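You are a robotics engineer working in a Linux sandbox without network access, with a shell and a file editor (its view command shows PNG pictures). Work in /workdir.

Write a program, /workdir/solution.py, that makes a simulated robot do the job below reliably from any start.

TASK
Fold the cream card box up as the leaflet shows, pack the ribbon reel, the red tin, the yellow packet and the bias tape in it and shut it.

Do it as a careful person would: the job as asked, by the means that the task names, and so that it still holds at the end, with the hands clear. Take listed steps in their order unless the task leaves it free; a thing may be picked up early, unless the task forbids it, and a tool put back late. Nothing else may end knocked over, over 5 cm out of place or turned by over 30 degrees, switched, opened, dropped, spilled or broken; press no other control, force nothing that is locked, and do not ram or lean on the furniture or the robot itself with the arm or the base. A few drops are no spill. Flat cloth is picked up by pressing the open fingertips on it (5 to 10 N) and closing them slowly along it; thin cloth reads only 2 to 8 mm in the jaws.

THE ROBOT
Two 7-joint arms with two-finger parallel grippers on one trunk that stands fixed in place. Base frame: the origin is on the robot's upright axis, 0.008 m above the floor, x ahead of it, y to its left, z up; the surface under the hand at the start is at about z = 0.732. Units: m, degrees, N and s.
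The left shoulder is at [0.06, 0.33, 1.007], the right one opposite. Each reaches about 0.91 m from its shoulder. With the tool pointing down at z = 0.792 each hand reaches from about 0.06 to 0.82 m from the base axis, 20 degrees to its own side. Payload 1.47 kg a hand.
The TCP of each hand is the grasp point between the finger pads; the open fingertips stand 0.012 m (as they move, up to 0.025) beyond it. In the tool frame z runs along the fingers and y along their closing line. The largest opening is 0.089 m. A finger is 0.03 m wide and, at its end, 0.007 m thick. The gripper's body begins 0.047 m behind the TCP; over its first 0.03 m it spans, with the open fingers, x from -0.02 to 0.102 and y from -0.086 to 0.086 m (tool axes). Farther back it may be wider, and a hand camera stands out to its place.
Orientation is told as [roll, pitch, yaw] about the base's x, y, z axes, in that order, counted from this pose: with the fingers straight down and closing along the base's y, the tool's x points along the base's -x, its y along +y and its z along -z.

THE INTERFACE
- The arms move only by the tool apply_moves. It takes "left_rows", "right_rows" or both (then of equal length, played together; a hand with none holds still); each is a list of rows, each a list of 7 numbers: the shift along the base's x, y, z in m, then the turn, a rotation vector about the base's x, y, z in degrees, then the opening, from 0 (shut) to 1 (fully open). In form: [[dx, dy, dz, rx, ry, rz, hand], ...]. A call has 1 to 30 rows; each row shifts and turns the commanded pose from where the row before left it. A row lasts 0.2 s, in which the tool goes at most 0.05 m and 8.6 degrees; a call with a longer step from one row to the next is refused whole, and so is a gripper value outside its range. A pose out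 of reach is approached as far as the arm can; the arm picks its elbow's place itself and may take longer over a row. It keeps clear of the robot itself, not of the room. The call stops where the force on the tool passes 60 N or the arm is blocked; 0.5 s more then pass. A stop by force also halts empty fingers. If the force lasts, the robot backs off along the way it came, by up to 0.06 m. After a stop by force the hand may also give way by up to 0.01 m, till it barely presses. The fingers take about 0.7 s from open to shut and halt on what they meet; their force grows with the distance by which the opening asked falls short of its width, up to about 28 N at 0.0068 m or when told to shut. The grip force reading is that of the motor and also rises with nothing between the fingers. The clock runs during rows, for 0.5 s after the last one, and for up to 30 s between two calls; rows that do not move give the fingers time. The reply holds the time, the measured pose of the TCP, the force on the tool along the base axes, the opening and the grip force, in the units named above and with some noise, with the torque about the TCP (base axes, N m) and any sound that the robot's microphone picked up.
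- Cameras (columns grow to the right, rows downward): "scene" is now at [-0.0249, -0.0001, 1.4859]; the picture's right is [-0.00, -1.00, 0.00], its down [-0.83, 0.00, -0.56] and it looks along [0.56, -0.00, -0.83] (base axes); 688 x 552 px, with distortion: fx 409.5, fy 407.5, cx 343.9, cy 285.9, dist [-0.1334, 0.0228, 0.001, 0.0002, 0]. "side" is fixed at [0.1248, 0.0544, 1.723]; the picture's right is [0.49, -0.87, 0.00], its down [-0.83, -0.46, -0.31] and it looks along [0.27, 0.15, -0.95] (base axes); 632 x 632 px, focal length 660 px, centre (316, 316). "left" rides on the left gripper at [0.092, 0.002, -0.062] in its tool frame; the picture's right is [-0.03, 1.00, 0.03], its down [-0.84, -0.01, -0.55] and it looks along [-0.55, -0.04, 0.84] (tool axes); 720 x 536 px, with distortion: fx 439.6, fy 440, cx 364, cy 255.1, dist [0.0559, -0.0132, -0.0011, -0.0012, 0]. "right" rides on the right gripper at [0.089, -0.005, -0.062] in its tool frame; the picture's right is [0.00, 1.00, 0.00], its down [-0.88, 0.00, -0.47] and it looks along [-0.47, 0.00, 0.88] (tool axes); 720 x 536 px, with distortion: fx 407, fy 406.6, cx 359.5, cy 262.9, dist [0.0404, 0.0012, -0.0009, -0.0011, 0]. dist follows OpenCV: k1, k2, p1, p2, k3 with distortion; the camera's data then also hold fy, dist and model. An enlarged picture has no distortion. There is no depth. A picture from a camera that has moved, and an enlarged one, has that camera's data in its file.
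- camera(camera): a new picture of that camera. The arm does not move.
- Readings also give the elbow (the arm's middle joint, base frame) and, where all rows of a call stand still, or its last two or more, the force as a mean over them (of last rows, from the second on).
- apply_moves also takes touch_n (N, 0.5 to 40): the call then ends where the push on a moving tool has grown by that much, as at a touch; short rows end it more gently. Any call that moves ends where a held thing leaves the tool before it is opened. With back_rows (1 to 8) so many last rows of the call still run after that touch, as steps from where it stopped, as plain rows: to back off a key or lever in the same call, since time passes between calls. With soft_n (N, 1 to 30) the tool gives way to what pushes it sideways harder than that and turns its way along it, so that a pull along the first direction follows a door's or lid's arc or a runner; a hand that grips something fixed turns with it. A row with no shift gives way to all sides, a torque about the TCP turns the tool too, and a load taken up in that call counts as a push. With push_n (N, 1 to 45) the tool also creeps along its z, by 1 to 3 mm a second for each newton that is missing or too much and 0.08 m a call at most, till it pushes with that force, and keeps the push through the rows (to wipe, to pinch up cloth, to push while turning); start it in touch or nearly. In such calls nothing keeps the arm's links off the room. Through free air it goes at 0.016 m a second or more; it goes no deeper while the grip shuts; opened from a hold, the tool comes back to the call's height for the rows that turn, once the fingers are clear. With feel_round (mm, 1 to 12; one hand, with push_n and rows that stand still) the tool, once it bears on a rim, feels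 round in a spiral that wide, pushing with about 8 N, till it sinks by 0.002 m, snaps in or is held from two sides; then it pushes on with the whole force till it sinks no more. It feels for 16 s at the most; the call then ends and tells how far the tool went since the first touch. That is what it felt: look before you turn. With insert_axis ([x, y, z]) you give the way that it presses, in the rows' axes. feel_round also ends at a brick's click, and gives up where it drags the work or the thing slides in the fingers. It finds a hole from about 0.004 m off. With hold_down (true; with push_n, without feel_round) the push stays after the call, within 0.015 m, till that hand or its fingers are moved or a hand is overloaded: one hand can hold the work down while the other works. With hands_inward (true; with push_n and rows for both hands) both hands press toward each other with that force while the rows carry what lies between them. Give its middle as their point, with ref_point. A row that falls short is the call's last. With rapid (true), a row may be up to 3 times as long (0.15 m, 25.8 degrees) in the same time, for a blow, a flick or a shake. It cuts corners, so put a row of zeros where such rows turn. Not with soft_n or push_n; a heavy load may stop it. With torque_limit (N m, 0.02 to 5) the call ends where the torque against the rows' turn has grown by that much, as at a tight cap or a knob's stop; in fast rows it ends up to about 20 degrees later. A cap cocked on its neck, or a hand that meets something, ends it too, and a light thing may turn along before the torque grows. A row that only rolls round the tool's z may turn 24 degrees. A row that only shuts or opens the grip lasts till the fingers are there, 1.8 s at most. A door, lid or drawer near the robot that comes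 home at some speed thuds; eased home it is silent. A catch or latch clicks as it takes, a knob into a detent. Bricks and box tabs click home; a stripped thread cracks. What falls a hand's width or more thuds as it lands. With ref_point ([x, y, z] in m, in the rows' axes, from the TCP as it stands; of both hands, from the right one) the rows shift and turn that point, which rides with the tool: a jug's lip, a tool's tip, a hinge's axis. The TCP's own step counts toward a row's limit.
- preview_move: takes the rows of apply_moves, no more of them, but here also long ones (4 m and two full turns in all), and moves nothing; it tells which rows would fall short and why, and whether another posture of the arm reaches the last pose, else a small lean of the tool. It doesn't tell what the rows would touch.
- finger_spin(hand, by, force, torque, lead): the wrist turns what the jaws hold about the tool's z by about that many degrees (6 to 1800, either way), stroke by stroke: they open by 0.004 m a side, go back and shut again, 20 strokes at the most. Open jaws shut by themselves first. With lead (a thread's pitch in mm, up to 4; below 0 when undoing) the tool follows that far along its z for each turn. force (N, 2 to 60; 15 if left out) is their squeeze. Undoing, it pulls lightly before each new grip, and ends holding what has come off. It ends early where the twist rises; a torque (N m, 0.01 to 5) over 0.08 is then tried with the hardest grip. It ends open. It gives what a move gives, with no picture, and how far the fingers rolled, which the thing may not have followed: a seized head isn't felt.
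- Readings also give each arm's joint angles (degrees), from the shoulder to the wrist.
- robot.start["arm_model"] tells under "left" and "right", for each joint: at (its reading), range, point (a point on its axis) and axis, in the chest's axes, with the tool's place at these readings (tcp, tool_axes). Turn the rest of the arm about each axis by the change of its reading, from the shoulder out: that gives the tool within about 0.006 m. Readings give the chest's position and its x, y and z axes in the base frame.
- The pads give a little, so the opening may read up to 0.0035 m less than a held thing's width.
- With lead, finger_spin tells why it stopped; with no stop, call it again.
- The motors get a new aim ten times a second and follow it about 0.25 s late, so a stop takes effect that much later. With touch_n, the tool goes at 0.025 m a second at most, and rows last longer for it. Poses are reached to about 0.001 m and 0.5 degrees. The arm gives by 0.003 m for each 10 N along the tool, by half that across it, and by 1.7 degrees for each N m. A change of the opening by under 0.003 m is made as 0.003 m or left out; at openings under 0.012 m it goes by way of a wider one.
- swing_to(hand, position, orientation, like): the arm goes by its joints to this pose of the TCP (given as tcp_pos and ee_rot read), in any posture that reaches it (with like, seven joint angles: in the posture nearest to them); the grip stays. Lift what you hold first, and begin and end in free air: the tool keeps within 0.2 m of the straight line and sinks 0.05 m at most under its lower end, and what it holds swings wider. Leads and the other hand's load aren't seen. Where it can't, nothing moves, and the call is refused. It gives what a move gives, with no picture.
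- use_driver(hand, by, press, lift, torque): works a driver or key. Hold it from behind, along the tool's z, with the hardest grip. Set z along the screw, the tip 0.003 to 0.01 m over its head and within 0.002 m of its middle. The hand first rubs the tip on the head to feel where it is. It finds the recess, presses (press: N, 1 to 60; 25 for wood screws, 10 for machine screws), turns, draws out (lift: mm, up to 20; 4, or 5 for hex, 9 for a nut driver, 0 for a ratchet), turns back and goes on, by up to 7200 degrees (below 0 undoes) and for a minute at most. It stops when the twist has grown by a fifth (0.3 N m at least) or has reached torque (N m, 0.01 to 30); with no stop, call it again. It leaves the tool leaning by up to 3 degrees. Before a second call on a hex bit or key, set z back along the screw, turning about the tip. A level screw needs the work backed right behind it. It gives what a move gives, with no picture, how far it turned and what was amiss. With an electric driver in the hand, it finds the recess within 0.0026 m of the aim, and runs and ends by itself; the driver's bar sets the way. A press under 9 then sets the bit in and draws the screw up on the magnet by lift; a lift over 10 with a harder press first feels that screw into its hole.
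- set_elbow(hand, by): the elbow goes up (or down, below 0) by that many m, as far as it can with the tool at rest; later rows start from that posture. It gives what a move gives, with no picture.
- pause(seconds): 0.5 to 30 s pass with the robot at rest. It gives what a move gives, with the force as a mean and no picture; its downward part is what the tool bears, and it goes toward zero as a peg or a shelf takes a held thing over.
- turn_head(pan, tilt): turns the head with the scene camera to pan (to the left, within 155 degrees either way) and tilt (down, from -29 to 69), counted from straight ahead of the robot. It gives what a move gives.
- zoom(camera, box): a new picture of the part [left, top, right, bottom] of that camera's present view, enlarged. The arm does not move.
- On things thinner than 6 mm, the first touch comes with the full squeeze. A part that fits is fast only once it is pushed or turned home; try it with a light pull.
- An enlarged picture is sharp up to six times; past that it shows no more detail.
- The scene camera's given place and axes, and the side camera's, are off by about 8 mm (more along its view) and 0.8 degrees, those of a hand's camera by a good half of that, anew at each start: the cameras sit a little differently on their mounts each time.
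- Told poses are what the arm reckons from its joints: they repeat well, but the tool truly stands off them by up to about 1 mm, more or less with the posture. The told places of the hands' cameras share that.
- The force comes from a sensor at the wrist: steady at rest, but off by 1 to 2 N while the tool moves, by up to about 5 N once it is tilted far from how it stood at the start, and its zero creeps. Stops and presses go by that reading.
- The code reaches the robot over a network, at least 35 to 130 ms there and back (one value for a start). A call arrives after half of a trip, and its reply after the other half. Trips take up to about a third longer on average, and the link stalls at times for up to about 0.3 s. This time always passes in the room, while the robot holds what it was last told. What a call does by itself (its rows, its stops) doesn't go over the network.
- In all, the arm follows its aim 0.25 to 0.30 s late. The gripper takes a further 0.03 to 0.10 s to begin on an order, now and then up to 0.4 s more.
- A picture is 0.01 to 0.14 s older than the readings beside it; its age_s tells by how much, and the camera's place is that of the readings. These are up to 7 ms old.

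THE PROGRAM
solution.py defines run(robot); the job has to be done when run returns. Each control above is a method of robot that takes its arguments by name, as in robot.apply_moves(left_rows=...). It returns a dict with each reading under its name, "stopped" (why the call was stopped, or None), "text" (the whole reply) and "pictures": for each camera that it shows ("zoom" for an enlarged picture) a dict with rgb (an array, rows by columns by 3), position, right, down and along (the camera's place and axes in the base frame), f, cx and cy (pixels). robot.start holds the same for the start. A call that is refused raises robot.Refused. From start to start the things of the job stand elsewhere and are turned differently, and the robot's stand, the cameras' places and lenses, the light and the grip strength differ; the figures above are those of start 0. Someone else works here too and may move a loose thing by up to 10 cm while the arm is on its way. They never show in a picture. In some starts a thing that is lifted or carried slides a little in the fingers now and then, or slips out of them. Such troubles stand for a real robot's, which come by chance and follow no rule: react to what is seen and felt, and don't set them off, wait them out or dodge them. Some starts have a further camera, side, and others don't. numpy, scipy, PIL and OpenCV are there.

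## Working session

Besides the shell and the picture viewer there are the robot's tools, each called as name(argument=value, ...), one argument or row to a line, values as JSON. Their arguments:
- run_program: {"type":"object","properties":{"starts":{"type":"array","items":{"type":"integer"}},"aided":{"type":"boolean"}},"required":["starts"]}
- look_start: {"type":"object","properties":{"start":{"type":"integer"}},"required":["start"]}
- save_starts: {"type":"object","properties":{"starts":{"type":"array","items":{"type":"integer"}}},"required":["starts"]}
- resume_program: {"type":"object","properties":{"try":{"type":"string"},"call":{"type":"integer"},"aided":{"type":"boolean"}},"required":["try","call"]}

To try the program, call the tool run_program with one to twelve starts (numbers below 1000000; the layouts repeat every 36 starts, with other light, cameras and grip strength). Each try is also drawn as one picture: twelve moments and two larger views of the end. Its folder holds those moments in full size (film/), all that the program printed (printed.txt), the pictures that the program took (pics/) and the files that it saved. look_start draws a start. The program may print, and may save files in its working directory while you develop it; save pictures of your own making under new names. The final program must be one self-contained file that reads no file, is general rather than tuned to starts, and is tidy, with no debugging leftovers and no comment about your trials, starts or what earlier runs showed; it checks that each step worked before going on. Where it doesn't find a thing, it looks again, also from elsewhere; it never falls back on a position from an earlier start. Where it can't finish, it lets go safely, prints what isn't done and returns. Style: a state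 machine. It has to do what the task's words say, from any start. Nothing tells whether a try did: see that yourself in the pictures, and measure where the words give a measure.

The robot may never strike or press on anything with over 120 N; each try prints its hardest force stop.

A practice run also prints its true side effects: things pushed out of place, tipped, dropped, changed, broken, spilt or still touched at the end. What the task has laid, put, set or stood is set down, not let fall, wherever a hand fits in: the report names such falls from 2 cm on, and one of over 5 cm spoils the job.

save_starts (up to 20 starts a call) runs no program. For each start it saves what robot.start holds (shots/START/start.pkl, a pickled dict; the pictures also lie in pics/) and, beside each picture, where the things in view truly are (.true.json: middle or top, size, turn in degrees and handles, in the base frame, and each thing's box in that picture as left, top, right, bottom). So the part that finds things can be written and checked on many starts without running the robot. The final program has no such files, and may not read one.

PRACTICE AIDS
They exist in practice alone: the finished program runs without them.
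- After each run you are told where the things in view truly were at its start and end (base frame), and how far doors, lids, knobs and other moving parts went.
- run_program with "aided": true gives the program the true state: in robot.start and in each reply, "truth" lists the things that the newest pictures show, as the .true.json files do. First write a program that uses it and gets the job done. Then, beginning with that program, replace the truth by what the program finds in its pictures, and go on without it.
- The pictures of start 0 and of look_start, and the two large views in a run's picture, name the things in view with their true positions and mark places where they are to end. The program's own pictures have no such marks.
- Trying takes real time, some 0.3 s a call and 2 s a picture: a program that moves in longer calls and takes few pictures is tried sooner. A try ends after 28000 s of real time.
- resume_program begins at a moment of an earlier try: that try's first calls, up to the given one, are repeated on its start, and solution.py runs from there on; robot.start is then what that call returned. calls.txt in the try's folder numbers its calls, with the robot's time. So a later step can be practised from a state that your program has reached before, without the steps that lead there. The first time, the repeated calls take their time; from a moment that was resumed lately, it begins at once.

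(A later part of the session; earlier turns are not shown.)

```bash
cd /workdir && sed -n 325,395p src/f_job.py; cat src/c_arms.py
```

```text
                       pace=10, settle=2)
        if np.linalg.norm(self.force(RIGHT)) < 1.5:
            raise Setback("the finger missed the wall")
        self.bench.folds.update(front=45, rim=10, inner=25)
        self.arms.move(RIGHT, [rolling(BACK, 38, 52, 16), rolling(FRONT, 40, 52, 14)]
                       + [rolling(FRONT, *step) for step in np.linspace((42, 58, 43), (50, 116, 40), 7)], pace=4)

    def roll_wall_again(self):
        """Worked creases are limp, so one finger holds the wall upright while the other rolls."""
        def straddle(heel, toe):
            gap = np.subtract(toe, heel)
            return Tip(self.box, 0, span(gap), bearing(gap) * heading(-90)).at((0, *(heel + gap / 2)))

        def pivot(angle):
            lean = np.interp(angle, (30, 54), (0, 32)) * heading(90 - angle)
            return Tip(self.box, -angle, OPEN, lean, -48).at((angle / 10, 12 * sin(angle) - 73, 20))

        heels = [(-146, 22), (-140, 8)] + [(-83 - 44 * cos(a), 44 * sin(a)) for a in range(15, 91, 15)]
        path = [straddle(heel, heel + OPEN * heading(32)[:2]) for heel in heels]
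        self.travel(RIGHT, path[0])
        self.brace(LEFT, (0, -7, 42))
        self.arms.move(RIGHT, path + [straddle((-83, 36), (-44, 62))], pace=5, settle=4)
        self.arms.move(RIGHT, [straddle((-83, 40 - slope / 10), (-77 + 36 * sin(slope), 57 + 36 * cos(slope)))
                               for slope in range(100, 166, 5)], settle=2)
        self.arms.move(RIGHT, [straddle((-73 - opening, 22), (-73, 22)) for opening in range(12, 89, 5)]
                       + [pivot(angle) for angle in range(0, 82, 6)])

    def latch_wall(self, side):
        """Keep the inner wall in with the low finger and press the rim with the other, till both tabs click."""
        def bear_on(*steps, settle):
            self.arms.move(RIGHT, [self.low_finger(-60, *step, side) for step in steps], pace=2, settle=settle)

        self.brace(LEFT, (0, -7, 38))
        bear_on((20, 9, 0), settle=2)
        if self.force(RIGHT)[1] < 1.5:
            raise Setback("the inner wall got away from the finger")
        self.bench.folds.update(front=51, rim=38, inner=66)
        if self.force(RIGHT)[2] > 12:
            raise Setback("the inner wall is caught on a side")
        bear_on((20, max(9, 22 - self.force(RIGHT)[1]), 0), settle=2)
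        bear_on((13, 11, 0), settle=3)
        for push in (13, 15, 17):
            if self.arms.clicks < TABS:
                bear_on((9, push, 7), settle=3)
                bear_on((8, push - 1, 30), (7, push - 4, 42), settle=10)
        self.arms.move(RIGHT, [self.low_finger(v, height, side=side)
                               for v, height in ((-59, 9), (-55, 20), (-50, 70))], pace=5)
        if self.arms.clicks < TABS:
            raise Setback("the tabs did not click into their slots")
        self.bench.folds.update(front=90, rim=90, inner=90)

    def place_tray(self):
        place = self.make_room(LID_STAGE)
        if place != self.box:
            self.bench.locate(RIGHT, -130)
            self.draw_tray(place)
            self.bench.locate(RIGHT, -130)
            self.check_place(place)
        return State.WINGS

    def wings(self):
        self.pin(RIGHT, 168, 29, watch=310)
        for su in (FAR, NEAR):
            if self.bench.folds.get(("wing", su), 0) < 85:
                self.fold_up(("wing", su), 214, 45, overfold=(151, 5))
                self.bench.check_fold(("wing", su), 85, LEFT, 310)
        self.unload(RIGHT)
        return State.FLAP

    def flap(self):
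        """The flap is left springy, so that it will bear on the front wall and keep the lid shut."""


# ---------------------------------------------------------------- the arms

OPEN, SHUT = 88.9, 0.0
UPRIGHT = np.zeros(3)
SHOULDER = {LEFT: np.array([60.0, 330.0, 1007.0]), RIGHT: np.array([60.0, -330.0, 1007.0])}
JOINT_GIVE = np.array([1.3, 0.85, 0.7, 1.15, 2.5, 2.15, 2.0]) * 1e-6
TOOL_GIVE = 0.135
MAX_OFFSET = 35
MAX_TWIST = 158
MAX_ROWS = 30


def tip_length(opening):
    """How far the fingertips stand beyond the TCP; the fingers swing on links."""
    return np.sqrt(55 ** 2 - (opening / 2 - 9) ** 2) - 30


def wrist_twist(hand, position, facing):
    """How far the hand is turned from facing away from its shoulder."""
    return wrap(facing - bearing(position - SHOULDER[hand]))


def allowed_facing(hand, position, facing):
    """The nearest facing that the wrist can take there."""
    twist = wrist_twist(hand, position, facing)
    return facing - twist + np.clip(twist, -MAX_TWIST, MAX_TWIST)


def within_reach(hand, position, reach):
    """The position, drawn toward the shoulder if it is too far off."""
    arm = (position - SHOULDER[hand]) * (1, 1, 0)
    return position - arm * max(0, 1 - reach / span(arm))


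class Pose(namedtuple("Pose", "position facing lean opening")):
    """A TCP pose.  The hand's camera is on the side that it faces; lean is a
    level vector, in degrees, toward which the wrist leans over the fingers."""

    @classmethod
    def from_readings(cls, readings, hand):
        axes = Rotation.from_euler("xyz", readings[hand + "_ee_rot"], degrees=True).as_matrix()
        lean = heading(bearing(axes[:, 2])) * np.degrees(np.arctan2(span(axes[:, 2]), axes[2, 2]))
        facing = bearing(-axes[:, 0] @ turn(np.cross(UP, lean), 1))
        return cls(1000 * np.array(readings[hand + "_tcp_pos"]), facing, lean,
                   1000 * readings[hand + "_width"])

    @property
    def axes(self):
        return turn(np.cross(UP, self.lean), 1) @ turn(UP, self.facing) @ np.diag([1, -1, -1])

    def shifted(self, shift):
        return self._replace(position=self.position + shift)

    def no_lower_than(self, z):
        return self.shifted(UP * max(0, z - self.position[2]))


class Tip(namedtuple("Tip", "frame facing opening lean aside", defaults=(SHUT, UPRIGHT, 0.0))):
    """A spot level with the fingertips, aside along the closing line, guided in some frame."""

    def at(self, point, **changes):
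        tip = self._replace(**changes)
        pose = Pose(tip.frame.point(point), tip.frame.yaw + tip.facing,
                    tip.frame.vector(tip.lean), tip.opening)
        return pose.shifted(-pose.axes @ (0, tip.aside, tip_length(tip.opening)))

    def where(self, pose):
        return self.frame.local(pose.position + pose.axes @ (0, self.aside, tip_length(self.opening)))


class Arms:
    """Moves the hands along lists of poses and keeps track of what was last commanded."""

    def __init__(self, robot):
        self.robot, self.start = robot, robot.start
        self.readings = dict(robot.start)
        self.aim = {hand: self.pose(hand) for hand in HANDS}
        self.carrying = False
        self.clicks = 0

    def call(self, control, **arguments):
        try:
            reply = getattr(self.robot, control)(**arguments)
        except self.robot.Refused as refusal:
            raise Setback(f"{control} was refused: {refusal}") from refusal
        self.readings.update(reply)
        for hand in HANDS:
            if hand + "_mean force" in reply:
                self.readings[hand + "_force"] = reply[hand + "_mean force"]
        self.clicks += str(reply.get("heard")).count("click")
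        return reply

    def pose(self, hand):
        return Pose.from_readings(self.readings, hand)

    def force(self, hand):
        return np.array(self.readings[hand + "_force"])

    def grip(self, hand):
        return self.readings[hand + "_grasp_force"]

    def compliance(self, hand):
        """How far the hand gives way to a force, in mm/N, in the arm's present posture."""
        model = self.start["arm_model"][hand]
        turns = np.subtract(self.readings[hand + "_joint angles"], model["at"])
        frame, origin, joints = np.array(self.start["chest axes"]).T, np.zeros(3), []
        for axis, point, angle in zip(model["axis"], 1000 * np.array(model["point"]), turns):
            pivot = origin + frame @ point
            joints.append((frame @ axis, pivot))
            frame = frame @ turn(axis, angle)
            origin = pivot - frame @ point
        tcp = origin + frame @ model["tcp"] * 1000
        jacobian = np.array([np.cross(axis, tcp - pivot) for axis, pivot in joints])
        along = self.pose(hand).axes[:, 2]
        return (jacobian.T * JOINT_GIVE) @ jacobian + TOOL_GIVE * (np.eye(3) + np.outer(along, along))

    def against(self, hand, pose, force):
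        """What to command so that the hand stands at the pose while that force acts on it."""
        return pose.shifted(-self.compliance(hand) @ force)

    def bear(self, hand, force):
        """Correct the aim of a hand that presses on something, till it feels that force or slides."""
        start = self.pose(hand).position
        for _ in range(5):
            missing = force - self.force(hand)
            if np.linalg.norm(missing) < 2.5 or span(self.pose(hand).position - start) > 1.5:
                return
            goal = self.against(hand, self.aim[hand], at_most(missing, 20))
            offset = goal.position - self.pose(hand).position
            goal = goal.shifted(at_most(offset, MAX_OFFSET) - offset)
            if np.linalg.norm(goal.position - self.aim[hand].position) < 0.3:
                return
            self.move(hand, [goal], pace=5, settle=2)

    def resync(self, hand):
        self.aim[hand] = self.pose(hand)._replace(opening=self.aim[hand].opening)

    def track(self, hand, path, pace, swivel):
        """One pose for each row; turns go the way round that the wrist allows."""
        poses = [self.aim[hand]]
        for goal in path:
            start = poses[-1]
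            shift, tilt = goal.position - start.position, goal.lean - start.lean
            spin = wrap(goal.facing - start.facing)
            if abs(spin) > 30:
                twist = (wrist_twist(hand, goal.position, goal.facing)
                         - wrist_twist(hand, start.position, start.facing))
                spin = twist + wrap(spin - twist)
            rows = max(np.linalg.norm(shift) / pace, np.hypot(spin, span(tilt)) / swivel)
            for share in np.linspace(0, 1, max(1, int(np.ceil(rows - 1e-6))) + 1)[1:]:
                poses.append(Pose(start.position + share * shift, start.facing + share * spin,
                                  start.lean + share * tilt, goal.opening))
        return poses[1:]

    def rows(self, hand, poses):
        return [[*((b.position - a.position) / 1000).tolist(),
                 *Rotation.from_matrix(b.axes @ a.axes.T).as_rotvec(degrees=True).tolist(),
                 float(np.clip(b.opening / OPEN, 0, 1))]
                for a, b in zip([self.aim[hand]] + poses, poses)]

    def move_both(self, paths, pace=40, swivel=8, settle=0, **options):
        """Play the hands' paths together, then stand for some rows.  True if a touch ended it."""
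        tracks = {hand: self.track(hand, path, pace, swivel) for hand, path in paths.items()}
        count = max(map(len, tracks.values())) + settle
        tracks = {hand: track + track[-1:] * (count - len(track)) for hand, track in tracks.items()}
        rows = {hand + "_rows": self.rows(hand, track[:MAX_ROWS]) for hand, track in tracks.items()}
        reply = self.call("apply_moves", **rows, **options)
        stop = re.search(r"stopped in row (\d+)", reply["text"])
        played = min(count, int(stop[1]) if stop else MAX_ROWS)
        self.aim.update({hand: track[played - 1] for hand, track in tracks.items()})
        if reply["stopped"]:
            if self.take_stop(reply, list(paths)):
                return True
            played = min(played, count - 1)
        elif "out of reach" in reply["text"]:
            self.take_shortfall(paths)
        rest = {hand: track[played:] for hand, track in tracks.items()}
        return played < count and self.move_both(rest, pace, swivel, **options)

    def move(self, hand, path, **options):
        return self.move_both({hand: path}, **options)

    def take_stop(self, reply, moving):
        """A stop resets the commanded poses, and so also ends the other hand's press."""
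        slack = {hand: [self.aim[hand]] for hand in HANDS if hand not in moving and self.lag(hand) > 8}
        if slack:
            self.call("pause", seconds=0.5)
            slack = {hand: path for hand, path in slack.items() if self.force(hand)[2] < 12}
        for hand in moving + list(slack):
            self.resync(hand)
        touched = "as much as was asked" in reply["text"]
        if not touched and (self.carrying or "held thing left" not in reply["text"]):
            raise Setback(f"the move was stopped: {reply['stopped']}")
        if slack:
            self.move_both(slack, pace=5)
        return touched

    def take_shortfall(self, moving):
        short = [hand for hand in moving if self.lag(hand) > 15]
        for hand in moving:
            self.resync(hand)
        if short:
            raise Setback(f"the {short[0]} hand could not get there")

    def lag(self, hand):
        return np.linalg.norm(self.pose(hand).position - self.aim[hand].position)

    def rise(self, hand, z):
        self.move(hand, [self.aim[hand].no_lower_than(z)])

    def travel(self, hand, goal, z):
        """Go up to height z, across, and down to a goal in free air."""
        above = goal.no_lower_than(z)
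        self.move(hand, [self.aim[hand].no_lower_than(z)] * 2 + [above], settle=1)
        if self.lag(hand) > 1.5:
            self.resync(hand)
        if np.linalg.norm(goal.position - self.aim[hand].position) > 0.1:
            self.move(hand, [goal], pace=20)

    def stand_aside(self, hand):
        """Swing the hand beside its shoulder, out of the head's view and with the elbow up."""
        side = np.sign(SHOULDER[hand][1])
        self.call("swing_to", hand=hand, position=[0.28, 0.47 * side, 1.02],
                  orientation=[0, 0, -90 * side], like=[-33, -44, 0, 145, 0, 79, 57])
        self.resync(hand)
```

```bash
cd /workdir && cat src/d_plan.py src/e_eyes.py
```

```text
# ---------------------------------------------------------------- planning the table

# Zones are lists of rectangles in the box frame: half width in u, least and greatest v.
# reaches: a hand, a point that it works at, its facing there, its greatest distance from the shoulder.
# supports: a point, and how far inside the free table top it has to lie.
# brink: a point that is pried at, on the table or beyond it, but not at its very edge.
Stage = namedtuple("Stage", "card work reaches supports brink")
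TRAY_STAGE = Stage(
    card=[(143, -142, 158), (100, -212, 0), (130, 0, 335)],
    work=[(165, -160, 160), (100, -205, 0), (35, -228, 0)],
    reaches=[(RIGHT, (86, -48), -90, 690), (RIGHT, (0, -30), -90, 640), (RIGHT, (-86, -48), -90, 690),
             (LEFT, (130, 40), 90, 690), (LEFT, (0, 45), 90, 640), (LEFT, (-100, 16), 90, 690)],
    supports=[((0, -60), 85), ((0, 60), 85), ((0, -138), 50), ((0, 200), 20),
              ((165, -160), 15), ((165, 0), 15), ((165, 160), 15), ((130, 280), 15), ((65, 335), 10)],
    brink=(-143, 16))
LID_STAGE = Stage(
    card=[(95, -110, 135), (130, 135, 335)],
    work=[(190, 110, 280), (35, 0, 355)],
    reaches=[(RIGHT, (0, 168), -90, 650), (LEFT, (90, 214), 90, 690), (LEFT, (-90, 214), 90, 690),
             (LEFT, (0, 380), 0, 690), (LEFT, (0, 0), 0, 690)],
    supports=[((0, -60), 85), ((0, 60), 85), ((0, 168), 60), ((0, 280), 30),
              ((100, -90), 20), ((155, 140), 15), ((155, 280), 15), ((65, 355), 10)],
    brink=(-130, 214))
MIN_REACH, UPRIGHT_REACH = 270, 670


def outside(zone, place, points):
    """How far points lie outside a zone; place is x, y, z and yaw, each a number or an array."""
    x, y, _, yaw = place
    dx, dy = points[..., 0] - x, points[..., 1] - y
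    u, v = dx * cos(yaw) + dy * sin(yaw), dy * cos(yaw) - dx * sin(yaw)
    return np.min([np.hypot(np.maximum(abs(u) - half, 0), v - np.clip(v, low, high))
                   for half, low, high in zone], axis=0)


def clearance(stage, box, place, points):
    """How clear points stay of sliding the box to a place and of working on it there."""
    way = [[a + share * (b - a) for a, b in zip(box, place)] for share in np.linspace(0, 1, 6)]
    return np.min([outside(stage.work, place, points)]
                  + [outside(stage.card, step, points) for step in way], axis=0)


def choose_place(stage, box, room, items):
    """Where the box should lie for a stage: in reach, on the table, with little to clear away."""
    grid = np.mgrid[330:700:10, -150:300:10, -45:46:5].reshape(3, -1)
    x, y, yaw = np.c_[(box.x, box.y, box.yaw), grid]

    def spot(u, v):
        return np.stack([x + u * cos(yaw) - v * sin(yaw), y + u * sin(yaw) + v * cos(yaw), 0 * x], -1)

    fault = sum(np.maximum(margin - WORKSPACE.read(room, spot(*point)), 0)
                for point, margin in stage.supports)
    fault += np.maximum(20 - abs(WORKSPACE.read(room, spot(*stage.brink))), 0)
    for hand, point, facing, reach in stage.reaches:
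        distance = span(spot(*point) - SHOULDER[hand])
        fault += abs(distance - np.clip(distance, MIN_REACH, reach))
        fault += 5 * np.maximum(abs(wrist_twist(hand, spot(*point), yaw + facing)) - MAX_TWIST, 0)
    slide = np.hypot(x - box.x, y - box.y) + 2 * abs(yaw - box.yaw)
    cost = 10 * fault + 0.3 * slide + 40 * (slide > 0) + abs(yaw - 5)
    for item in items:
        cost += 40 * (clearance(stage, box, (x, y, box.z, yaw), item.centre) < item.length / 2 + 8)
    best = cost.argmin()
    return Frame(x[best], y[best], box.z, yaw[best])


def choose_parking(item, others, room, clear):
    """A free spot on the table for an item; clear tells each cell's distance from the box's way."""
    cells = WORKSPACE.points(item.centre[2])
    distance = span(cells - SHOULDER[RIGHT])
    fault = np.maximum(item.length / 2 + 25 - clear, 0) + 3 * np.maximum(60 - room, 0)
    fault += abs(distance - np.clip(distance, MIN_REACH, UPRIGHT_REACH - 20))
    for other in others:
        fault += np.maximum((item.length + other.length) / 2 + 35 - span(cells - other.centre), 0)
    cost = 20 * fault + span(cells - item.centre)
    return cells[np.unravel_index(cost.argmin(), cost.shape)]


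class Grasp(namedtuple("Grasp", "facing pitch width opening")):
    def at(self, centre):
        """The right hand's pose, with its fingers round an item that stands there."""
        tip = Tip(Frame(*centre, self.facing), 0, self.width, self.pitch * heading(0))
        return tip.at((0, 0, 4 + 15 * abs(sin(self.pitch))))._replace(opening=self.opening)


def choose_grasp(item, others, room, walls, shunned, former):
    """How to take an item so that the fingers have space.

    walls gives the distance from the box, which the fingers' wide upper links
    have to clear too.  shunned lists facings that did not work.  A former
    grasp is kept, unless another is much better.
    """
    if item.name in ROUND:
        options = [(facing, item.width) for facing in range(0, 360, 15)]
    else:
        options = [(item.yaw + quarter, item.length if quarter % 180 else item.width)
                   for quarter in range(0, 360, 90)]
    excess = max(0, span(item.centre - SHOULDER[RIGHT]) - UPRIGHT_REACH)
    ranked = []
    for facing, width in options:
        twist = wrist_twist(RIGHT, item.centre, facing)
        pitch = -min(35, excess / 3.5 / cos(twist)) if abs(twist) < 60 and excess > 15 else 0
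        short = max(0, excess - 15 + 3.5 * pitch * cos(twist))
        change = min(20, abs(wrap(facing - former.facing))) if former else 0
        hand = Frame(*item.centre, facing)
        for gap in (12, 8, 5):
            opening = min(OPEN, width + 2 * gap)
            fingers, links = (hand.point([(x, side * (opening / 2 + y), 0) for x in (-15, 0, 15)
                                          for y in depths for side in (1, -1)])
                              for depths in ((0, 13), (0, 10, 20, 30)))
            space = min([walls(links).min()] + [other.distance(fingers).min() for other in others])
            cost = (30 * max(0, 5 - space) + 30 * max(0, 5 - walls(fingers).min())
                    + 10 * short + 10 * max(0, abs(twist) - MAX_TWIST) + 5 * change
                    + 200 * sum(abs(wrap(facing - tried)) < 20 for tried in shunned)
                    + 2 * max(0, -25 - WORKSPACE.read(room, hand.point([(110, 0, 0)]))[0])
                    + 3 * (width - opening) + 100 * (width > item.width) + 0.1 * abs(twist + 90))
            ranked.append((cost, Grasp(facing, pitch, width, opening)))
    return min(ranked)[1]


# ---------------------------------------------------------------- keeping track of things

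CLEAR_HEIGHT = 130
FACING = {LEFT: 90, RIGHT: -90}
HEAD_POSES = ((0, 56), (20, 52), (-20, 52), (0, 42))


class Bench:
    """What is known of the table, the box and the items, and the looks that keep it true."""

    def __init__(self, arms):
        self.arms = arms
        self.cameras, self.folds, self.items = {}, {}, {}
        self.box = Frame(520, 100, TABLE_Z, 0)
        self.room = None
        self.head_poses = itertools.cycle(HEAD_POSES)

    def view(self, camera):
        return View(self.cameras[camera], self.arms.call("camera", camera=camera)["pictures"][camera])

    def close_up(self, scene, v, radius):
        """An enlarged picture of the box from the head."""
        pixels = scene.project(self.box.point([(0, v, 0) + radius * heading(a) for a in range(0, 360, 30)]))
        corners = np.clip([pixels.min(0), pixels.max(0)], 0, scene.rgb.shape[1::-1])
        reply = self.arms.call("zoom", camera=SCENE, box=corners.astype(int).ravel().tolist())
        return View(scene.camera, reply["pictures"]["zoom"])

    def turn_head(self):
        pan, tilt = next(self.head_poses)
        self.arms.call("turn_head", pan=pan, tilt=tilt)

    def view_from(self, hand, position, facing):
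        position = within_reach(hand, position, UPRIGHT_REACH)
        pose = Pose(position, allowed_facing(hand, position, facing), UPRIGHT, OPEN)
        self.arms.travel(hand, pose, self.box.z + CLEAR_HEIGHT)
        return self.view(hand)

    def view_over(self, hand, v):
        return self.view_from(hand, self.box.point((0, v, 190)), self.box.yaw + FACING[hand])

    def overview(self):
        for hand in HANDS:
            self.arms.stand_aside(hand)
        return self.view(SCENE)

    def survey(self):
        """Find the flat blank, feel its height, calibrate the cameras on it and map the table."""
        self.cameras = {SCENE: Camera(1), LEFT: Camera(0.6), RIGHT: Camera(0.6)}
        scene = self.overview()
        ahead = abs(WORKSPACE.xy - (560, 120)).max(-1) <= 260
        scene.learn_colours(ahead, ahead)
        self.box = search_box(scene, Frame(520, 100, TABLE_Z, 0), {}, 350, 180)
        if fit_box(scene, self.box, {}).match.share < 0.3:
            raise Setback("the blank is not in view")
        views = [self.close_up(scene, 60, 330)]
        self.box = self.box._replace(z=self.feel_height())
        from_blank = distance_from_blank(self.box)
        for hand, v, facing in ((RIGHT, -150, -90), (LEFT, 150, -70), (LEFT, 130, 90)):
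            views.append(self.view_from(hand, self.box.point((-30, v, 210)), self.box.yaw + facing))
            views[-1].learn_colours(from_blank < -25, from_blank < 90)
        matches = [view.match(sight_box(view, self.box, {}, 70, 6).box, {}, 20) for view in views]
        for reach in (16, 8, 4, 3, 3):
            self.box, misfit = calibrate([match for match in matches if match.share > 0.3], self.box)
            matches = [view.match(self.box, {}, reach) for view in views]
        if misfit > 1.5 or sum(match.share > 0.3 for match in matches) < 3:
            raise Setback("the views of the blank disagree")
        self.room = map_table(scene, self.box)
        self.spot_items(scene, SLOTS)

    def feel_height(self):
        tip = Tip(self.box, FACING[LEFT])
        self.arms.travel(LEFT, tip.at((-30, 50, 35)), self.box.z + CLEAR_HEIGHT)
        if not self.arms.move(LEFT, [tip.at((-30, 50, -25))], pace=3, touch_n=3):
            raise Setback("the finger did not meet the blank")
        height = self.box.z + tip.where(self.arms.pose(LEFT))[2] - CARD
        self.arms.rise(LEFT, height + CLEAR_HEIGHT)
        self.arms.stand_aside(LEFT)
        return height

    def spot_items(self, scene, names):
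        """Rough places of items from the head, which is turned if one does not show."""
        grid = Grid((550, 0), 500, 2)
        on_table = WORKSPACE.read(self.room, grid.xy) > -5
        for _ in HEAD_POSES:
            found = {name: find_item(scene, name, self.box.z, grid, on_table) for name in names}
            for name, item in found.items():
                if item:
                    self.items[name] = item._replace(length=USUAL_SIZE[name][0], width=USUAL_SIZE[name][1])
            names = [name for name, item in found.items() if not item]
            if not names:
                return
            self.turn_head()
            scene = self.view(SCENE)
        raise Setback("cannot see the " + " or the ".join(names))

    def locate(self, hand, v):
        """Find the box exactly, from a hand that stands over its middle line."""
        for _ in range(3):
            view = self.view_over(hand, v)
            box, match, doubt = sight_box(view, self.box, self.folds, 110, 21)
            if match.share < 0.33 or doubt > 3:
                break
            shift, self.box = span(np.subtract(box, self.box)), box
            if shift < 20:
                return view
        raise Setback("the box is not where it was")

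    def check_fold(self, name, least, hand, v):
        """See that a panel which was folded square has stayed up."""
        self.folds[name] = 89
        view = self.locate(hand, v)
        self.folds[name] = measure_fold(view, self.box, self.folds, name)
        if self.folds[name] < least:
            raise Setback(f"the {name[0]} sprang back")

    def check_lid(self):
        """See from the head that the back wall and the lid have stayed up."""
        scene = self.overview()
        self.folds = max(({**self.folds, "back": angle, "lid": angle / 3} for angle in range(0, 71, 3)),
                         key=lambda folds: scene.match(self.box, folds, 3).share)
        if self.folds["back"] < 33:
            raise Setback("the lid fell back")

    def find_again(self):
        """Look for the box from the head, with both hands out of the way."""
        scene = self.overview()
        box, match, _ = sight_box(scene, self.box, self.folds, 200, 60)
        if match.share > 0.2:
            self.box = box

    def in_box(self, item):
        return outside([(85, -80, 80)], self.box, item.centre) == 0

    def measure_items(self, view):
        """Update the items that show whole near where they were; give their names."""
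        seen = []
        for name, known in self.items.items():
            grid = Grid(known.centre, 150, 1)
            item = find_item(view, name, self.box.z + CARD * self.in_box(known), grid,
                             WORKSPACE.read(self.room, grid.xy) > -5)
            if item and item.whole and view.shows(item.centre + UP * ITEM_HEIGHT, item.length / 2 + 4):
                self.items[name] = item
                seen.append(name)
        return seen

    def others(self, name):
        return [item for item in self.items.values() if item.name != name]

    def from_walls(self, points):
        """Level distance of points from the parts of the box that stand up."""
        if "front" not in self.folds:
            return np.full(len(points), 100.0)
        local = self.box.local(points)
        tray = abs(np.maximum(abs(local[:, 0]) - 86, abs(local[:, 1]) - 78)) - 4
        return np.minimum(tray, outside([(88, 100, 320)], self.box, points))
```

```bash
cd /workdir && cat src/a_model.py src/b_vision.py
```

```text
"""Fold the cream card box, pack the four notions in it and shut it.

Units are mm, degrees and N.  Places on the box are given in its own frame: the
origin lies on the table under the middle of its floor, v points to the lid, u
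to the far side wall and w up.  The job itself is the state machine in Job.
"""
import contextlib
import itertools
import re
from collections import Counter, namedtuple
from enum import Enum

import cv2
import numpy as np
from scipy import ndimage
from scipy.optimize import least_squares
from scipy.spatial.transform import Rotation

LEFT, RIGHT, SCENE = "left", "right", "scene"
HANDS = (LEFT, RIGHT)
OTHER = {LEFT: RIGHT, RIGHT: LEFT}
UP = np.array([0.0, 0.0, 1.0])


class Setback(Exception):
    """A step did not work and may be tried again."""


# ---------------------------------------------------------------- geometry

def cos(angle):
    return np.cos(np.radians(angle))


def sin(angle):
    return np.sin(np.radians(angle))


def wrap(angle, period=360):
    return (angle + period / 2) % period - period / 2


def heading(angle):
    return np.array([cos(angle), sin(angle), 0.0])


def bearing(vector):
    return np.degrees(np.arctan2(vector[..., 1], vector[..., 0]))


def span(vector):
    """Level length of one or many vectors."""
    return np.hypot(vector[..., 0], vector[..., 1])


def at_most(vector, length):
    return vector * length / max(np.linalg.norm(vector), length)


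def turn(axis, angle):
    return Rotation.from_rotvec(np.radians(angle) * np.asarray(axis, float)).as_matrix()


class Frame(namedtuple("Frame", "x y z yaw")):
    """A level frame, told in the robot's base frame."""

    def vector(self, local):
        return np.asarray(local, float) @ turn(UP, self.yaw).T

    def point(self, local):
        return self.vector(local) + self[:3]

    def local(self, point):
        return (np.asarray(point, float) - self[:3]) @ turn(UP, self.yaw)

    def nudged(self, step):
        """Moved by a step along x, along y and round, the last in mm at 115 mm from the origin."""
        return Frame(self.x + step[0], self.y + step[1], self.z, self.yaw + step[2] / 2)

    def toward(self, other, share):
        return Frame(*(np.array(self) + share * (np.array(other) - self)))


# ---------------------------------------------------------------- the blank

CARD = 3.0
FAR, NEAR = 1, -1
BACK, FRONT = 1, -1

Panel = namedtuple("Panel", "parent hinge outward outline")


def cut_blank():
    """The panels of the flat blank, each hinged to its parent."""
    def across(parent, hinge, *half):
        outline = list(half) + [(-u, v) for u, v in reversed(half)]
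        return Panel(parent, (0, hinge), 90 * np.sign(hinge), outline)

    panels = {
        "floor": across(None, 0, (86.5, -81.5), (86.5, 81.6)),
        "front": across("floor", -81.5, (87.9, -81.5), (87.9, -134.7)),
        "rim": across("front", -134.7, (83.6, -134.7), (83.3, -141.4)),
        "inner": across("rim", -141.4, (83.3, -141.4), (80.8, -192.2), (65, -192.2),
                        (61.5, -195.4), (33.5, -195.4), (30, -192.2)),
        "back": across("floor", 81.6, (86.5, 81.6), (86.5, 134.5)),
        "lid": across("back", 134.5, (82.2, 134.5), (82.2, 287.7)),
        "flap": across("lid", 287.7, (77.4, 287.7), (65.2, 332.7)),
    }
    side = np.array([(86.5, -78.2), (139.7, -78.2), (139.7, 78.2), (86.5, 78.2)])
    ear = np.array([(90.4, 78.2), (137.7, 78.2), (137.7, 118.3), (128.3, 138.1), (90.4, 138.1)])
    wing = np.array([(82.2, 141.4), (91.5, 143.3), (101.5, 150.3), (110, 159.8), (119, 174),
                     (127.2, 190.7), (127.2, 263.2), (82.2, 281.3)])
    for su in (FAR, NEAR):
        panels["side", su] = Panel("floor", (86.5 * su, 0), 90 - 90 * su, side * (su, 1))
        panels["wing", su] = Panel("lid", (82.2 * su, 0), 90 - 90 * su, wing * (su, 1))
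        for sv in (BACK, FRONT):
            panels["ear", su, sv] = Panel(("side", su), (0, 78.2 * sv), 90 * sv, ear * (su, sv))
    return panels


PANELS = cut_blank()


def folded_outline(name, folds):
    """A panel's mid-plane outline in the box frame, given the angles of the creases."""
    points = np.array([(u, v, CARD / 2) for u, v in PANELS[name].outline])
    while name is not None:
        panel = PANELS[name]
        hinge = np.array([*panel.hinge, CARD / 2])
        crease = turn(heading(panel.outward - 90), folds.get(name, 0))
        points = hinge + (points - hinge) @ crease.T
        name = panel.parent
    return points


def along_outline(outline):
    """Points every 4 mm along an outline, clear of its corners, and its direction at each."""
    samples = []
    for corner, edge in zip(outline, np.roll(outline, -1, 0) - outline):
        length = np.linalg.norm(edge)
        samples += [(corner + edge * along / length, edge / length) for along in np.arange(4, length - 3, 4)]
    return np.swapaxes(samples, 0, 1)


# ---------------------------------------------------------------- vision

TABLE_Z, TABLE_BLUE = 732.0, 0.3
REEL, TIN, PACKET, TAPE = "ribbon reel", "red tin", "yellow packet", "bias tape"
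ROUND = (REEL, TIN)
USUAL_SIZE = {REEL: (51, 51), TIN: (45, 45), PACKET: (57, 37), TAPE: (69, 34)}
PRINT_GAP = {REEL: 4, TIN: 12, PACKET: 12, TAPE: 40}
ITEM_HEIGHT = 18.0
REEL_LABEL = 0.75


class Item(namedtuple("Item", "name centre length width yaw")):
    @property
    def whole(self):
        """Whether the size seen is that of the whole item."""
        return np.allclose((self.length, self.width), USUAL_SIZE[self.name], rtol=0.1, atol=7)

    def distance(self, points):
        local = abs(Frame(*self.centre, self.yaw).local(points))
        if self.name in ROUND:
            return span(local) - self.length / 2
        return np.maximum(local[..., 0] - self.length / 2, local[..., 1] - self.width / 2)


class Grid:
    """A level raster: rows run along the base's x, columns along its y."""

    def __init__(self, centre, radius, cell):
        self.corner, self.cell = np.asarray(centre[:2], float) - radius, cell
        self.shape = (int(2 * radius / cell) + 1,) * 2
        self.xy = self.corner + cell * np.moveaxis(np.indices(self.shape), 0, -1)

    def points(self, z):
        return np.dstack([self.xy, np.full(self.shape, z)])

    def fill(self, polygons):
        mask = np.zeros(self.shape, np.uint8)
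        for polygon in polygons:
            cells = (polygon[:, :2] - self.corner) / self.cell
            cv2.fillPoly(mask, [np.round(cells[:, ::-1]).astype(np.int32)], 1)
        return mask > 0

    def hull(self, mask):
        return cv2.convexHull(self.xy[mask].astype(np.float32))[:, 0]

    def distance(self, mask):
        """Distance from the marked cells, negative inside them."""
        if not mask.any():
            return np.full(self.shape, 1000.0)
        return self.cell * (ndimage.distance_transform_edt(~mask) - ndimage.distance_transform_edt(mask))

    def read(self, values, points):
        cells = (np.asarray(points)[..., :2] - self.corner) / self.cell
        return ndimage.map_coordinates(values, np.moveaxis(cells, -1, 0), order=1, mode="nearest")


WORKSPACE = Grid((650, 50), 750, 5)


class Camera:
    """What is learnt about one camera: its mounting error and how it renders colours."""

    def __init__(self, slack):
        self.slack = slack * np.array([8, 8, 8, 0.8, 0.8, 0.8])
        self.mount = np.zeros(6)
        self.white = None
        self.table_blue = None


class View:
    """A picture that can be read at points of the base frame."""

    def __init__(self, camera, picture):
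        self.camera, self.picture = camera, picture
        self.rgb = cv2.GaussianBlur(picture["rgb"].astype(np.float32), (0, 0), 0.8) + 10
        self.axes = np.array([picture["right"], picture["down"], picture["along"]], float)

    @property
    def eye(self):
        return 1000 * np.asarray(self.picture["position"]) + self.camera.mount[:3] @ self.axes

    def project(self, points):
        picture = self.picture
        rays = (points - self.eye) @ (turn(self.camera.mount[3:], 1) @ self.axes).T
        x, y = np.moveaxis(rays[..., :2] / np.maximum(rays[..., 2:], 1), -1, 0)
        if picture.get("dist") is not None:
            k1, k2, p1, p2, k3 = picture["dist"]
            x, y = np.clip(x, -3, 3), np.clip(y, -3, 3)
            r2 = np.minimum(x * x + y * y, 2)
            k = 1 + k1 * r2 + k2 * r2 ** 2 + k3 * r2 ** 3
            x, y = (x * k + 2 * p1 * x * y + p2 * (r2 + 2 * x * x),
                    y * k + 2 * p2 * x * y + p1 * (r2 + 2 * y * y))
        return np.stack([picture["f"] * x + picture["cx"],
                         picture.get("fy", picture["f"]) * y + picture["cy"]], -1)

    def shows(self, centre, radius):
        pixels = self.project(np.array([centre + radius * heading(a) for a in range(0, 360, 30)]))
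        return (pixels > 0).all() and (pixels < self.rgb.shape[1::-1]).all()

    def colours(self, pixels):
        """Colours at a 2-D array of pixels; almost black outside the picture."""
        return cv2.remap(self.rgb, np.clip(pixels, -9, 9999).astype(np.float32), None,
                         cv2.INTER_LINEAR, borderValue=(1, 1, 1))

    def learn_colours(self, card, table):
        """Of these cells of the workspace, the brightest are card and the somewhat bluer ones table."""
        rgb = self.colours(self.project(WORKSPACE.points(TABLE_Z)))
        card, table = (rgb[cells & (rgb.max(-1) > 50)] for cells in (card, table))
        if len(card) < 200:
            raise Setback("the blank is not in view")
        white = np.median(card[card[:, 0] >= np.percentile(card[:, 0], 80)], axis=0)
        blue = np.log(table[:, 2] / table[:, 0] * white[0] / white[2])
        self.camera.white = white
        self.camera.table_blue = np.percentile(np.r_[TABLE_BLUE, blue[abs(blue - TABLE_BLUE) < 0.18]], 70)

    def tints(self, pixels):
        """Brightness, and red and blue against green, all relative to the card."""
        rgb = self.colours(pixels) / self.camera.white
        return rgb.mean(-1), np.log(rgb[..., 0] / rgb[..., 1]), np.log(rgb[..., 2] / rgb[..., 1])

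    def card_and_table(self, pixels):
        light, red, blue = self.tints(pixels)
        glare = light * self.camera.white.mean() > 240
        table = (blue - red > 0.45 * self.camera.table_blue) & (light > 0.13) & ~glare
        return ~table & (light > 0.4) & (blue - red > -0.3) & (abs(red) < 0.2), table

    def likeness(self, name, pixels):
        """How strongly an item's colour shows; card and table score about nought."""
        light, red, blue = self.tints(pixels)
        return (light > 0.12) * np.clip({
            REEL: -red - np.maximum(blue, 0.3 * red),
            TIN: red - 0.5 * abs(blue),
            PACKET: -blue - abs(red),
            TAPE: np.minimum(2 * red + blue, 3 * (blue - red)),
        }[name], 0, 0.9)

    def faces(self, box, folds):
        """The panels' outlines in the box frame, each on its face toward the camera."""
        eye, faces = box.local(self.eye), []
        for name in PANELS:
            points = folded_outline(name, folds)
            normal = np.cross(points, np.roll(points, -1, 0)).sum(0)
            normal *= np.sign(normal @ (eye - points[0])) / np.linalg.norm(normal)
            faces.append(points + normal * CARD / 2)
        return faces

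    def silhouette(self, box, folds):
        """Points of the box that lie on its silhouette, and the outward normals in the picture."""
        faces = self.faces(box, folds)
        mask = np.zeros(self.rgb.shape[:2], np.uint8)
        for face in faces:
            cv2.fillPoly(mask, [np.round(self.project(box.point(face))).astype(np.int32)], 1)
        points, tangents = np.concatenate([along_outline(face) for face in faces[1:]], axis=1)
        mask = cv2.morphologyEx(mask, cv2.MORPH_CLOSE, np.ones((9, 9), np.uint8))
        pixels = self.project(box.point(points))
        normals = (self.project(box.point(points + tangents)) - pixels) @ [[0, 1], [-1, 0]]
        normals /= np.linalg.norm(normals, axis=1, keepdims=True) + 1e-9
        before, after = (ndimage.map_coordinates(mask, (pixels + k * normals).T[::-1], order=0, cval=9)
                         .astype(int) for k in (-3, 3))
        keep = before + after == 1
        return points[keep], (normals * (before - after)[:, None])[keep]

    def match(self, box, folds, reach):
        """Pair silhouette points with the nearest end of the card within reach pixels.

        Raised panels may be shaded, so only their hue tells them from the table.
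        Flat ones are bright, but may overhang it.
        """
        points, normals = self.silhouette(box, folds)
        if not len(points):
            return Match(self, points, normals, normals, 0.0)
        pixels = self.project(box.point(points))
        steps = np.arange(-reach - 8.0, reach + 9.0)
        lines = pixels[:, None] + steps[:, None] * normals[:, None]
        card, table = self.card_and_table(lines)
        light, red, blue = self.tints(lines)
        flat = abs(points[:, 2:] - CARD) < 0.3
        hue = np.clip((red - blue) / self.camera.table_blue, -1, 0)
        drop = -np.gradient(0.2 * hue + flat * light, axis=1)
        ends = np.where(flat, np.roll(card, 3, 1) & np.roll(~card, -7, 1),
                        np.roll(~table, 3, 1) & np.roll(table, -3, 1))
        edge = (drop > 0.02) & (drop == ndimage.maximum_filter1d(drop, 9, axis=1)) & ends & (abs(steps) <= reach)
        rows = np.flatnonzero(edge.any(1))
        best = np.where(edge, abs(steps), np.inf).argmin(1)[rows]
        a, b, c = (drop[rows, best + k] for k in (-1, 0, 1))
        offset = steps[best] + 0.5 * (a - c) / (a - 2 * b + c - 1e-6)
        found = pixels[rows] + offset[:, None] * normals[rows]
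        return Match(self, points[rows], normals[rows], found, len(rows) / len(points))


class Match(namedtuple("Match", "view points normals found share")):
    def misfit(self, box):
        """Misfit in pixels; high points count less, as the creases' angles are inexact."""
        miss = ((self.view.project(box.point(self.points)) - self.found) * self.normals).sum(1)
        return miss / (1 + self.points[:, 2] / 25)


def search_box(view, guess, folds, distance, angle):
    """Rough place of the box, within a distance and an angle of the guess."""
    field, patch = Grid(guess, 380 + distance, 5), Grid(guess, 380, 5)
    card, table = view.card_and_table(view.project(field.points(guess.z)))
    seen = card.astype(np.float32) - table
    eye, results = view.eye, []
    outlines = [folded_outline(name, folds) for name in PANELS]
    for yaw in guess.yaw + np.arange(-angle, angle + 1, 3):
        rays = [guess._replace(yaw=yaw).point(outline) - eye for outline in outlines]
        inside = patch.fill([eye + ray * (guess.z - eye[2]) / ray[:, 2:] for ray in rays]).astype(np.float32)
        template = 3 * inside - 2 * cv2.dilate(inside, np.ones((9, 9), np.uint8))
        _, score, _, (column, row) = cv2.minMaxLoc(cv2.matchTemplate(seen, template, cv2.TM_CCORR))
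        results.append((score, Frame(*(field.xy[row, column] + 380), guess.z, yaw)))
    return max(results)[1]


Sighting = namedtuple("Sighting", "box match doubt")


def fit_box(view, box, folds):
    """Refine the box's place by its silhouette; the doubt is in mm."""
    def misfit(step):
        return np.concatenate([match.misfit(box.nudged(step)), step / 50])

    for reach in (24, 12, 6, 4):
        match = view.match(box, folds, reach)
        if not match.share:
            return Sighting(box, match, np.inf)
        result = least_squares(misfit, np.zeros(3), loss="cauchy", f_scale=reach / 4)
        box = box.nudged(result.x)
    return Sighting(box, match, 3 / (np.linalg.svd(result.jac, compute_uv=False)[-1] + 1e-6))


def sight_box(view, guess, folds, distance, angle):
    """Fit the box where it is thought to be, unless a search finds a much better match."""
    near = fit_box(view, guess, folds)
    far = fit_box(view, search_box(view, guess, folds, distance, angle), folds)
    better = far.match.share > 1.15 * near.match.share and len(far.match.points) > len(near.match.points)
    return far if better or near.doubt > 3 else near


def measure_fold(view, box, folds, name):
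    """A raised panel's angle, by the flutes in its cut top edge; nought if they do not show."""
    flutes = np.sqrt(abs(cv2.cornerMinEigenVal(np.log(view.rgb[..., 0]), 5)))
    angles, scores = np.arange(30, 126), []
    for angle in angles:
        points, _ = along_outline(folded_outline(name, {**folds, name: angle}))
        pixels = view.project(box.point(points[points[:, 2] > 0.9 * points[:, 2].max()]))
        scores.append(np.percentile(ndimage.map_coordinates(flutes, pixels.T[::-1], order=1), 35))
    scores = ndimage.gaussian_filter1d(scores, 1)
    return angles[scores.argmax()] if scores.max() > 0.03 else 0


def calibrate(matches, box):
    """Solve for the flat blank's place and the cameras' mounting errors together."""
    cameras = list(dict.fromkeys(match.view.camera for match in matches))

    def misfit(values):
        for camera, mount in zip(cameras, values[3:].reshape(-1, 6)):
            camera.mount = mount * camera.slack
        return np.concatenate([match.misfit(box.nudged(values)) / 3 for match in matches]
                              + [values[:3] / 100, values[3:]])

    result = least_squares(misfit, np.zeros(3 + 6 * len(cameras)))
    return box.nudged(result.x), 3 * np.sqrt(np.mean(misfit(result.x) ** 2))


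def find_item(view, name, z, grid, allowed):
    """The footprint of an item that rests at height z, found by its colour, or None."""
    score = view.likeness(name, view.project(grid.points(z + ITEM_HEIGHT))) * allowed
    smooth = ndimage.gaussian_filter(score, 5 / grid.cell)
    peak = np.unravel_index(smooth.argmax(), smooth.shape)
    mask = ndimage.binary_opening(score > np.clip(0.4 * smooth[peak], 0.15, 0.35))
    groups, _ = ndimage.label(grid.distance(mask) <= PRINT_GAP[name] / 2)
    patches, _ = ndimage.label(mask & (groups == groups[peak]))
    areas = np.bincount(patches.ravel(), patches.ravel() > 0)
    mask = areas[patches] > (0 if name in ROUND else 0.2 * areas.max())
    if smooth[peak] < 0.16 or not 150 < mask.sum() * grid.cell ** 2 < 6000:
        return None
    shape, eye = grid.hull(mask), view.eye
    if name in ROUND:
        # Only the far and lateral edges are those of the top: the near one may be the side's.
        sight = Frame(*eye[:2], z, bearing(shape.mean(0) - eye[:2]))
        along, across, _ = sight.local(np.c_[shape, np.full(len(shape), z)]).T
        centre = sight.point((along.max() - np.ptp(across) / 2, across.min() + np.ptp(across) / 2, 0))
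        diameter = (np.ptp(across) + grid.cell) / (REEL_LABEL if name == REEL else 1)
        return Item(name, centre, diameter, diameter, 0)
    foot = eye[:2] + (shape - eye[:2]) * (eye[2] - z - 2) / (eye[2] - z - ITEM_HEIGHT)
    area, shape = cv2.intersectConvexConvex(shape, foot.astype(np.float32))
    if area <= 0:
        return None
    centre, size, yaw = cv2.minAreaRect(shape)
    width, length = np.sort(size) + grid.cell
    return Item(name, np.array([*centre, z]), length, width, yaw + 90 * (size[1] > size[0]))


def distance_from_blank(box):
    return WORKSPACE.distance(WORKSPACE.fill([box.point(folded_outline(name, {})) for name in PANELS]))


def map_table(view, box):
    """For each cell of the workspace, how far it lies inside the free part of the table top."""
    pixels = view.project(WORKSPACE.points(box.z))
    card, table = view.card_and_table(pixels)
    light, red, blue = view.tints(pixels)
    from_blank = distance_from_blank(box)
    beside = table & (from_blank > 10) & (from_blank < 40)
    if not beside.any():
        raise Setback("no table shows round the blank")
    table &= np.hypot(red - np.median(red[beside]), blue - np.median(blue[beside])) < 0.13
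    table &= light < 1.5 * np.median(light[beside])
    labels, _ = ndimage.label(ndimage.binary_opening(table | (from_blank < 10), iterations=2))
    top = WORKSPACE.fill([WORKSPACE.hull((labels == labels.flat[from_blank.argmin()]) & table)])
    leaflet = ndimage.binary_closing(card & (from_blank > 12), iterations=2)
    leaflet = ndimage.binary_propagation(ndimage.binary_erosion(leaflet, iterations=9),
                                         mask=ndimage.binary_opening(leaflet, iterations=2))
    return WORKSPACE.distance(~top | leaflet)
```

```bash
cd /workdir && cat lg.sh; cat dev/trace.py; grep -n -E "Setback|== " runs/111_start221/log.txt | cut -c1-160
```

```text
#!/bin/bash
# lg.sh [run dir|-] [from regex] [lines]: condensed log
cd /workdir; D=runs/$1; [ -d "$D" -a -n "$1" ] || D=$(ls -d runs/* | tail -1); echo $D
sed -n "/${2:-.}/,\$p" $D/log.txt | grep -vE "^[0-9]+ (travel|view_from|stand_aside|rise|overview):[0-9]+ [^=!b]*$|^    |^  File" | cut -c1-170 | head -${3:-100}


# ======== development tracing (not part of the final program)
import sys, pickle, traceback, time
np.set_printoptions(precision=1, suppress=True, linewidth=200)
_NAMES=dict(zip(['right side','left side','right front ear','left front ear','right back ear','left back ear','front wall','wall top','inner wall','back wall','lid','right lid wing','left lid wing','lid flap'],'Sr Sl EFr EFl EBr EBl F T I B L Wr Wl Fl'.split()))
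_T={}; _prev={}; _V=[]; _job=[None]; _n=[0]
def _f(a,p=0): return ','.join('%.*f'%(p,x) for x in a)
_call=Arms.call
def _traced(self,control,**kw):
    r=_call(self,control,**kw); _n[0]+=1; job=_job[0]
    tr=r.get('truth') or []
    for t in tr if isinstance(tr,list) else tr['things']: _T[t['name']]=t
    st=[f for f in traceback.extract_stack()[:-1] if f.name not in('move','move_both','<listcomp>','play','view')]
    o='%d %s:%d %s'%(_n[0],st[-1].name,st[-1].lineno,'' if control=='apply_moves' else control)
    for h in HANDS:
        if h+'_rows' in kw or control=='pause':
            p=self.pose(h); o+=' %s(%s) w%.1f F(%s)'%(h[0],_f(job.box.local(p.position+p.axes[:,2]*tip_length(p.opening)),1),p.opening,_f(job.force(h),1))
            if self.grip(h)>1 and 20<p.opening<85: o+=' g%.1f'%self.grip(h)
    for n,k in _NAMES.items():
        t=_T.get('cream card box '+n)
        if t and abs(t['now']-_prev.get(k,0))>FINE: o+=' %s=%.*f'%(k,FINE<1,t['now']); _prev[k]=t['now']
    t=_T.get('cream card box')
    if t:
        e=np.r_[job.box.local(1000*np.array(t['centre']))[:2],wrap(t['yaw']-job.box.yaw,180),t['tilt']]
        if abs(e-_prev.get('e',0)).max()>.9: o+=' box(%s)'%_f(e,1); _prev['e']=e
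    for l in r['text'].split('\n'):
        if l.startswith(('stopped','heard')) or 'out of reach' in l: o+=' !touch' if 'as much as' in l else ' !!'+l[:140]
    print(o)
    for k,p in (r.get('pictures') or {}).items():
        _V.append(dict(n=_n[0],cam=kw['camera'],pic={**p,'rgb':cv2.imencode('.png',p['rgb'])[1]},truth=dict(_T),box=tuple(job.box),folds=dict(job.bench.folds),where=[f.name for f in st[-4:]]))
    return r
Arms.call=_traced
def _spy(name,fmt):
    g=globals()[name]
    def w(*a,**k):
        r=g(*a,**k); print('  #',name,fmt(r)); return r
    globals()[name]=w
def _sb(r):
    t=_T.get('cream card box'); e=' err(%s)'%_f(np.r_[r.box.local(1000*np.array(t['centre']))[:2],wrap(t['yaw']-r.box.yaw,180)],1) if t else ''
    return '%s n%d share %.2f doubt %.1f%s'%(_f(r.box,1),len(r.match.points),r.match.share,r.doubt,e)
_spy('sight_box',_sb); _spy('calibrate',lambda r:_f([*r[0],r[1]],2)); _spy('choose_place',_f); _mf=measure_fold; _spy('measure_fold',lambda r:'%d'%r)
_cl=Bench.check_lid
def _check_lid(self):
    try: _cl(self)
    finally: print('  # lid',self.folds['back'],self.folds['lid'])
Bench.check_lid=_check_lid
_mi=Bench.measure_items
def _measure(self,view):
    seen=_mi(self,view); o=''
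    for n in seen:
        it=self.items[n]; t=_T.get(n); o+=' %s(%s|%.0fx%.0f%s)'%(n.split()[1],_f(self.box.local(it.centre)[:2]),it.length,it.width,' e%.0f'%span(it.centre-1000*np.array(t['centre'])) if t else '')
    print('  # items',o); return seen
Bench.measure_items=_measure
for _s in list(State)[:-1]:
    def _mk(name):
        g=getattr(Job,name)
        def w(self): print('==',name,'call',_n[0],'t',self.arms.readings['time_s']); _save(self,name); return g(self)
        return w
    setattr(Job,_s.name.lower(),_mk(_s.name.lower()))
_S={}
def _save(job,name):
    b=job.bench
    _S[_n[0]]=dict(state=name,box=tuple(map(float,b.box)),folds=dict(b.folds),items={n:(i.centre.tolist(),*map(float,i[2:])) for n,i in b.items.items()},cams={k:(c.mount.tolist(),None if c.white is None else c.white.tolist(),None if c.white is None else float(c.table_blue)) for k,c in b.cameras.items()},
        room=None if b.room is None else cv2.imencode('.png',(b.room>0).astype(np.uint8))[1].tobytes(),aim={h:[np.array(x).tolist() for x in p] for h,p in job.arms.aim.items()},seats={h:[np.array(x).tolist() for x in p] for h,p in job.seats.items()})
RESUME=None; STOP=None; FINE=1.5
def run(robot):
    sys.stdout=open('log.txt','w',buffering=1)
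    job=_job[0]=Job(robot); state=State.SURVEY
    if RESUME:
        R=min(RESUME,key=lambda R:sum(span(np.array(R['aim'][h][0])-job.arms.pose(h).position) for h in HANDS)); b=job.bench; state=State[R['state'].upper()]; b.box=Frame(*R['box']); b.folds=R['folds']; _n[0]=R['n']
        b.items={n:Item(n,np.array(v[0]),*v[1:]) for n,v in R['items'].items()}
        for k,(m,w,t) in R['cams'].items():
            c=b.cameras[k]=Camera(1); c.mount=np.array(m); c.white=np.array(w,np.float32); c.table_blue=t
        b.room=WORKSPACE.distance(cv2.imdecode(np.frombuffer(R['room'],np.uint8),0)==0)
        P=lambda v:Pose(np.array(v[0]),v[1],np.array(v[2]),v[3])
        job.arms.aim={h:P(v) for h,v in R['aim'].items()}; job.seats={h:P(v) for h,v in R['seats'].items()}
    if STOP: setattr(Job,STOP,lambda self:State.DONE)
    try: job.run(state)
    except Exception: traceback.print_exc(file=sys.stdout)
    print('END',' '.join('%s=%.0f'%(k,_T['cream card box '+n]['now']) for n,k in _NAMES.items() if 'cream card box '+n in _T))
    pickle.dump(dict(views=_V,states=_S),open('D.pkl','wb'))
def ONCE():
    def r(self,state): raise RuntimeError('no retry')
    Job.recover=r
def FAIL(name,times=1):
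    g=getattr(Job,name); k=[0]
    def w(self,*a):
        k[0]+=1
        if k[0]<=times: raise Setback('forced')
        return g(self,*a)
    setattr(Job,name,w)
1:== back_wall call 232 t 495.9
28:== pack call 256 t 557.0
48:== pack call 271 t 584.3
68:== pack call 286 t 609.0
88:== pack call 301 t 636.0
103:Setback in packing the items: the fingers met something beside the bias tape.
110:== pack call 316 t 653.1
130:== pack call 331 t 677.8
150:== pack call 346 t 703.2
155:== shut call 348 t 704.8
168:Setback in shutting the lid: the holding hand is not on the box.
176:== shut call 365 t 741.5
```

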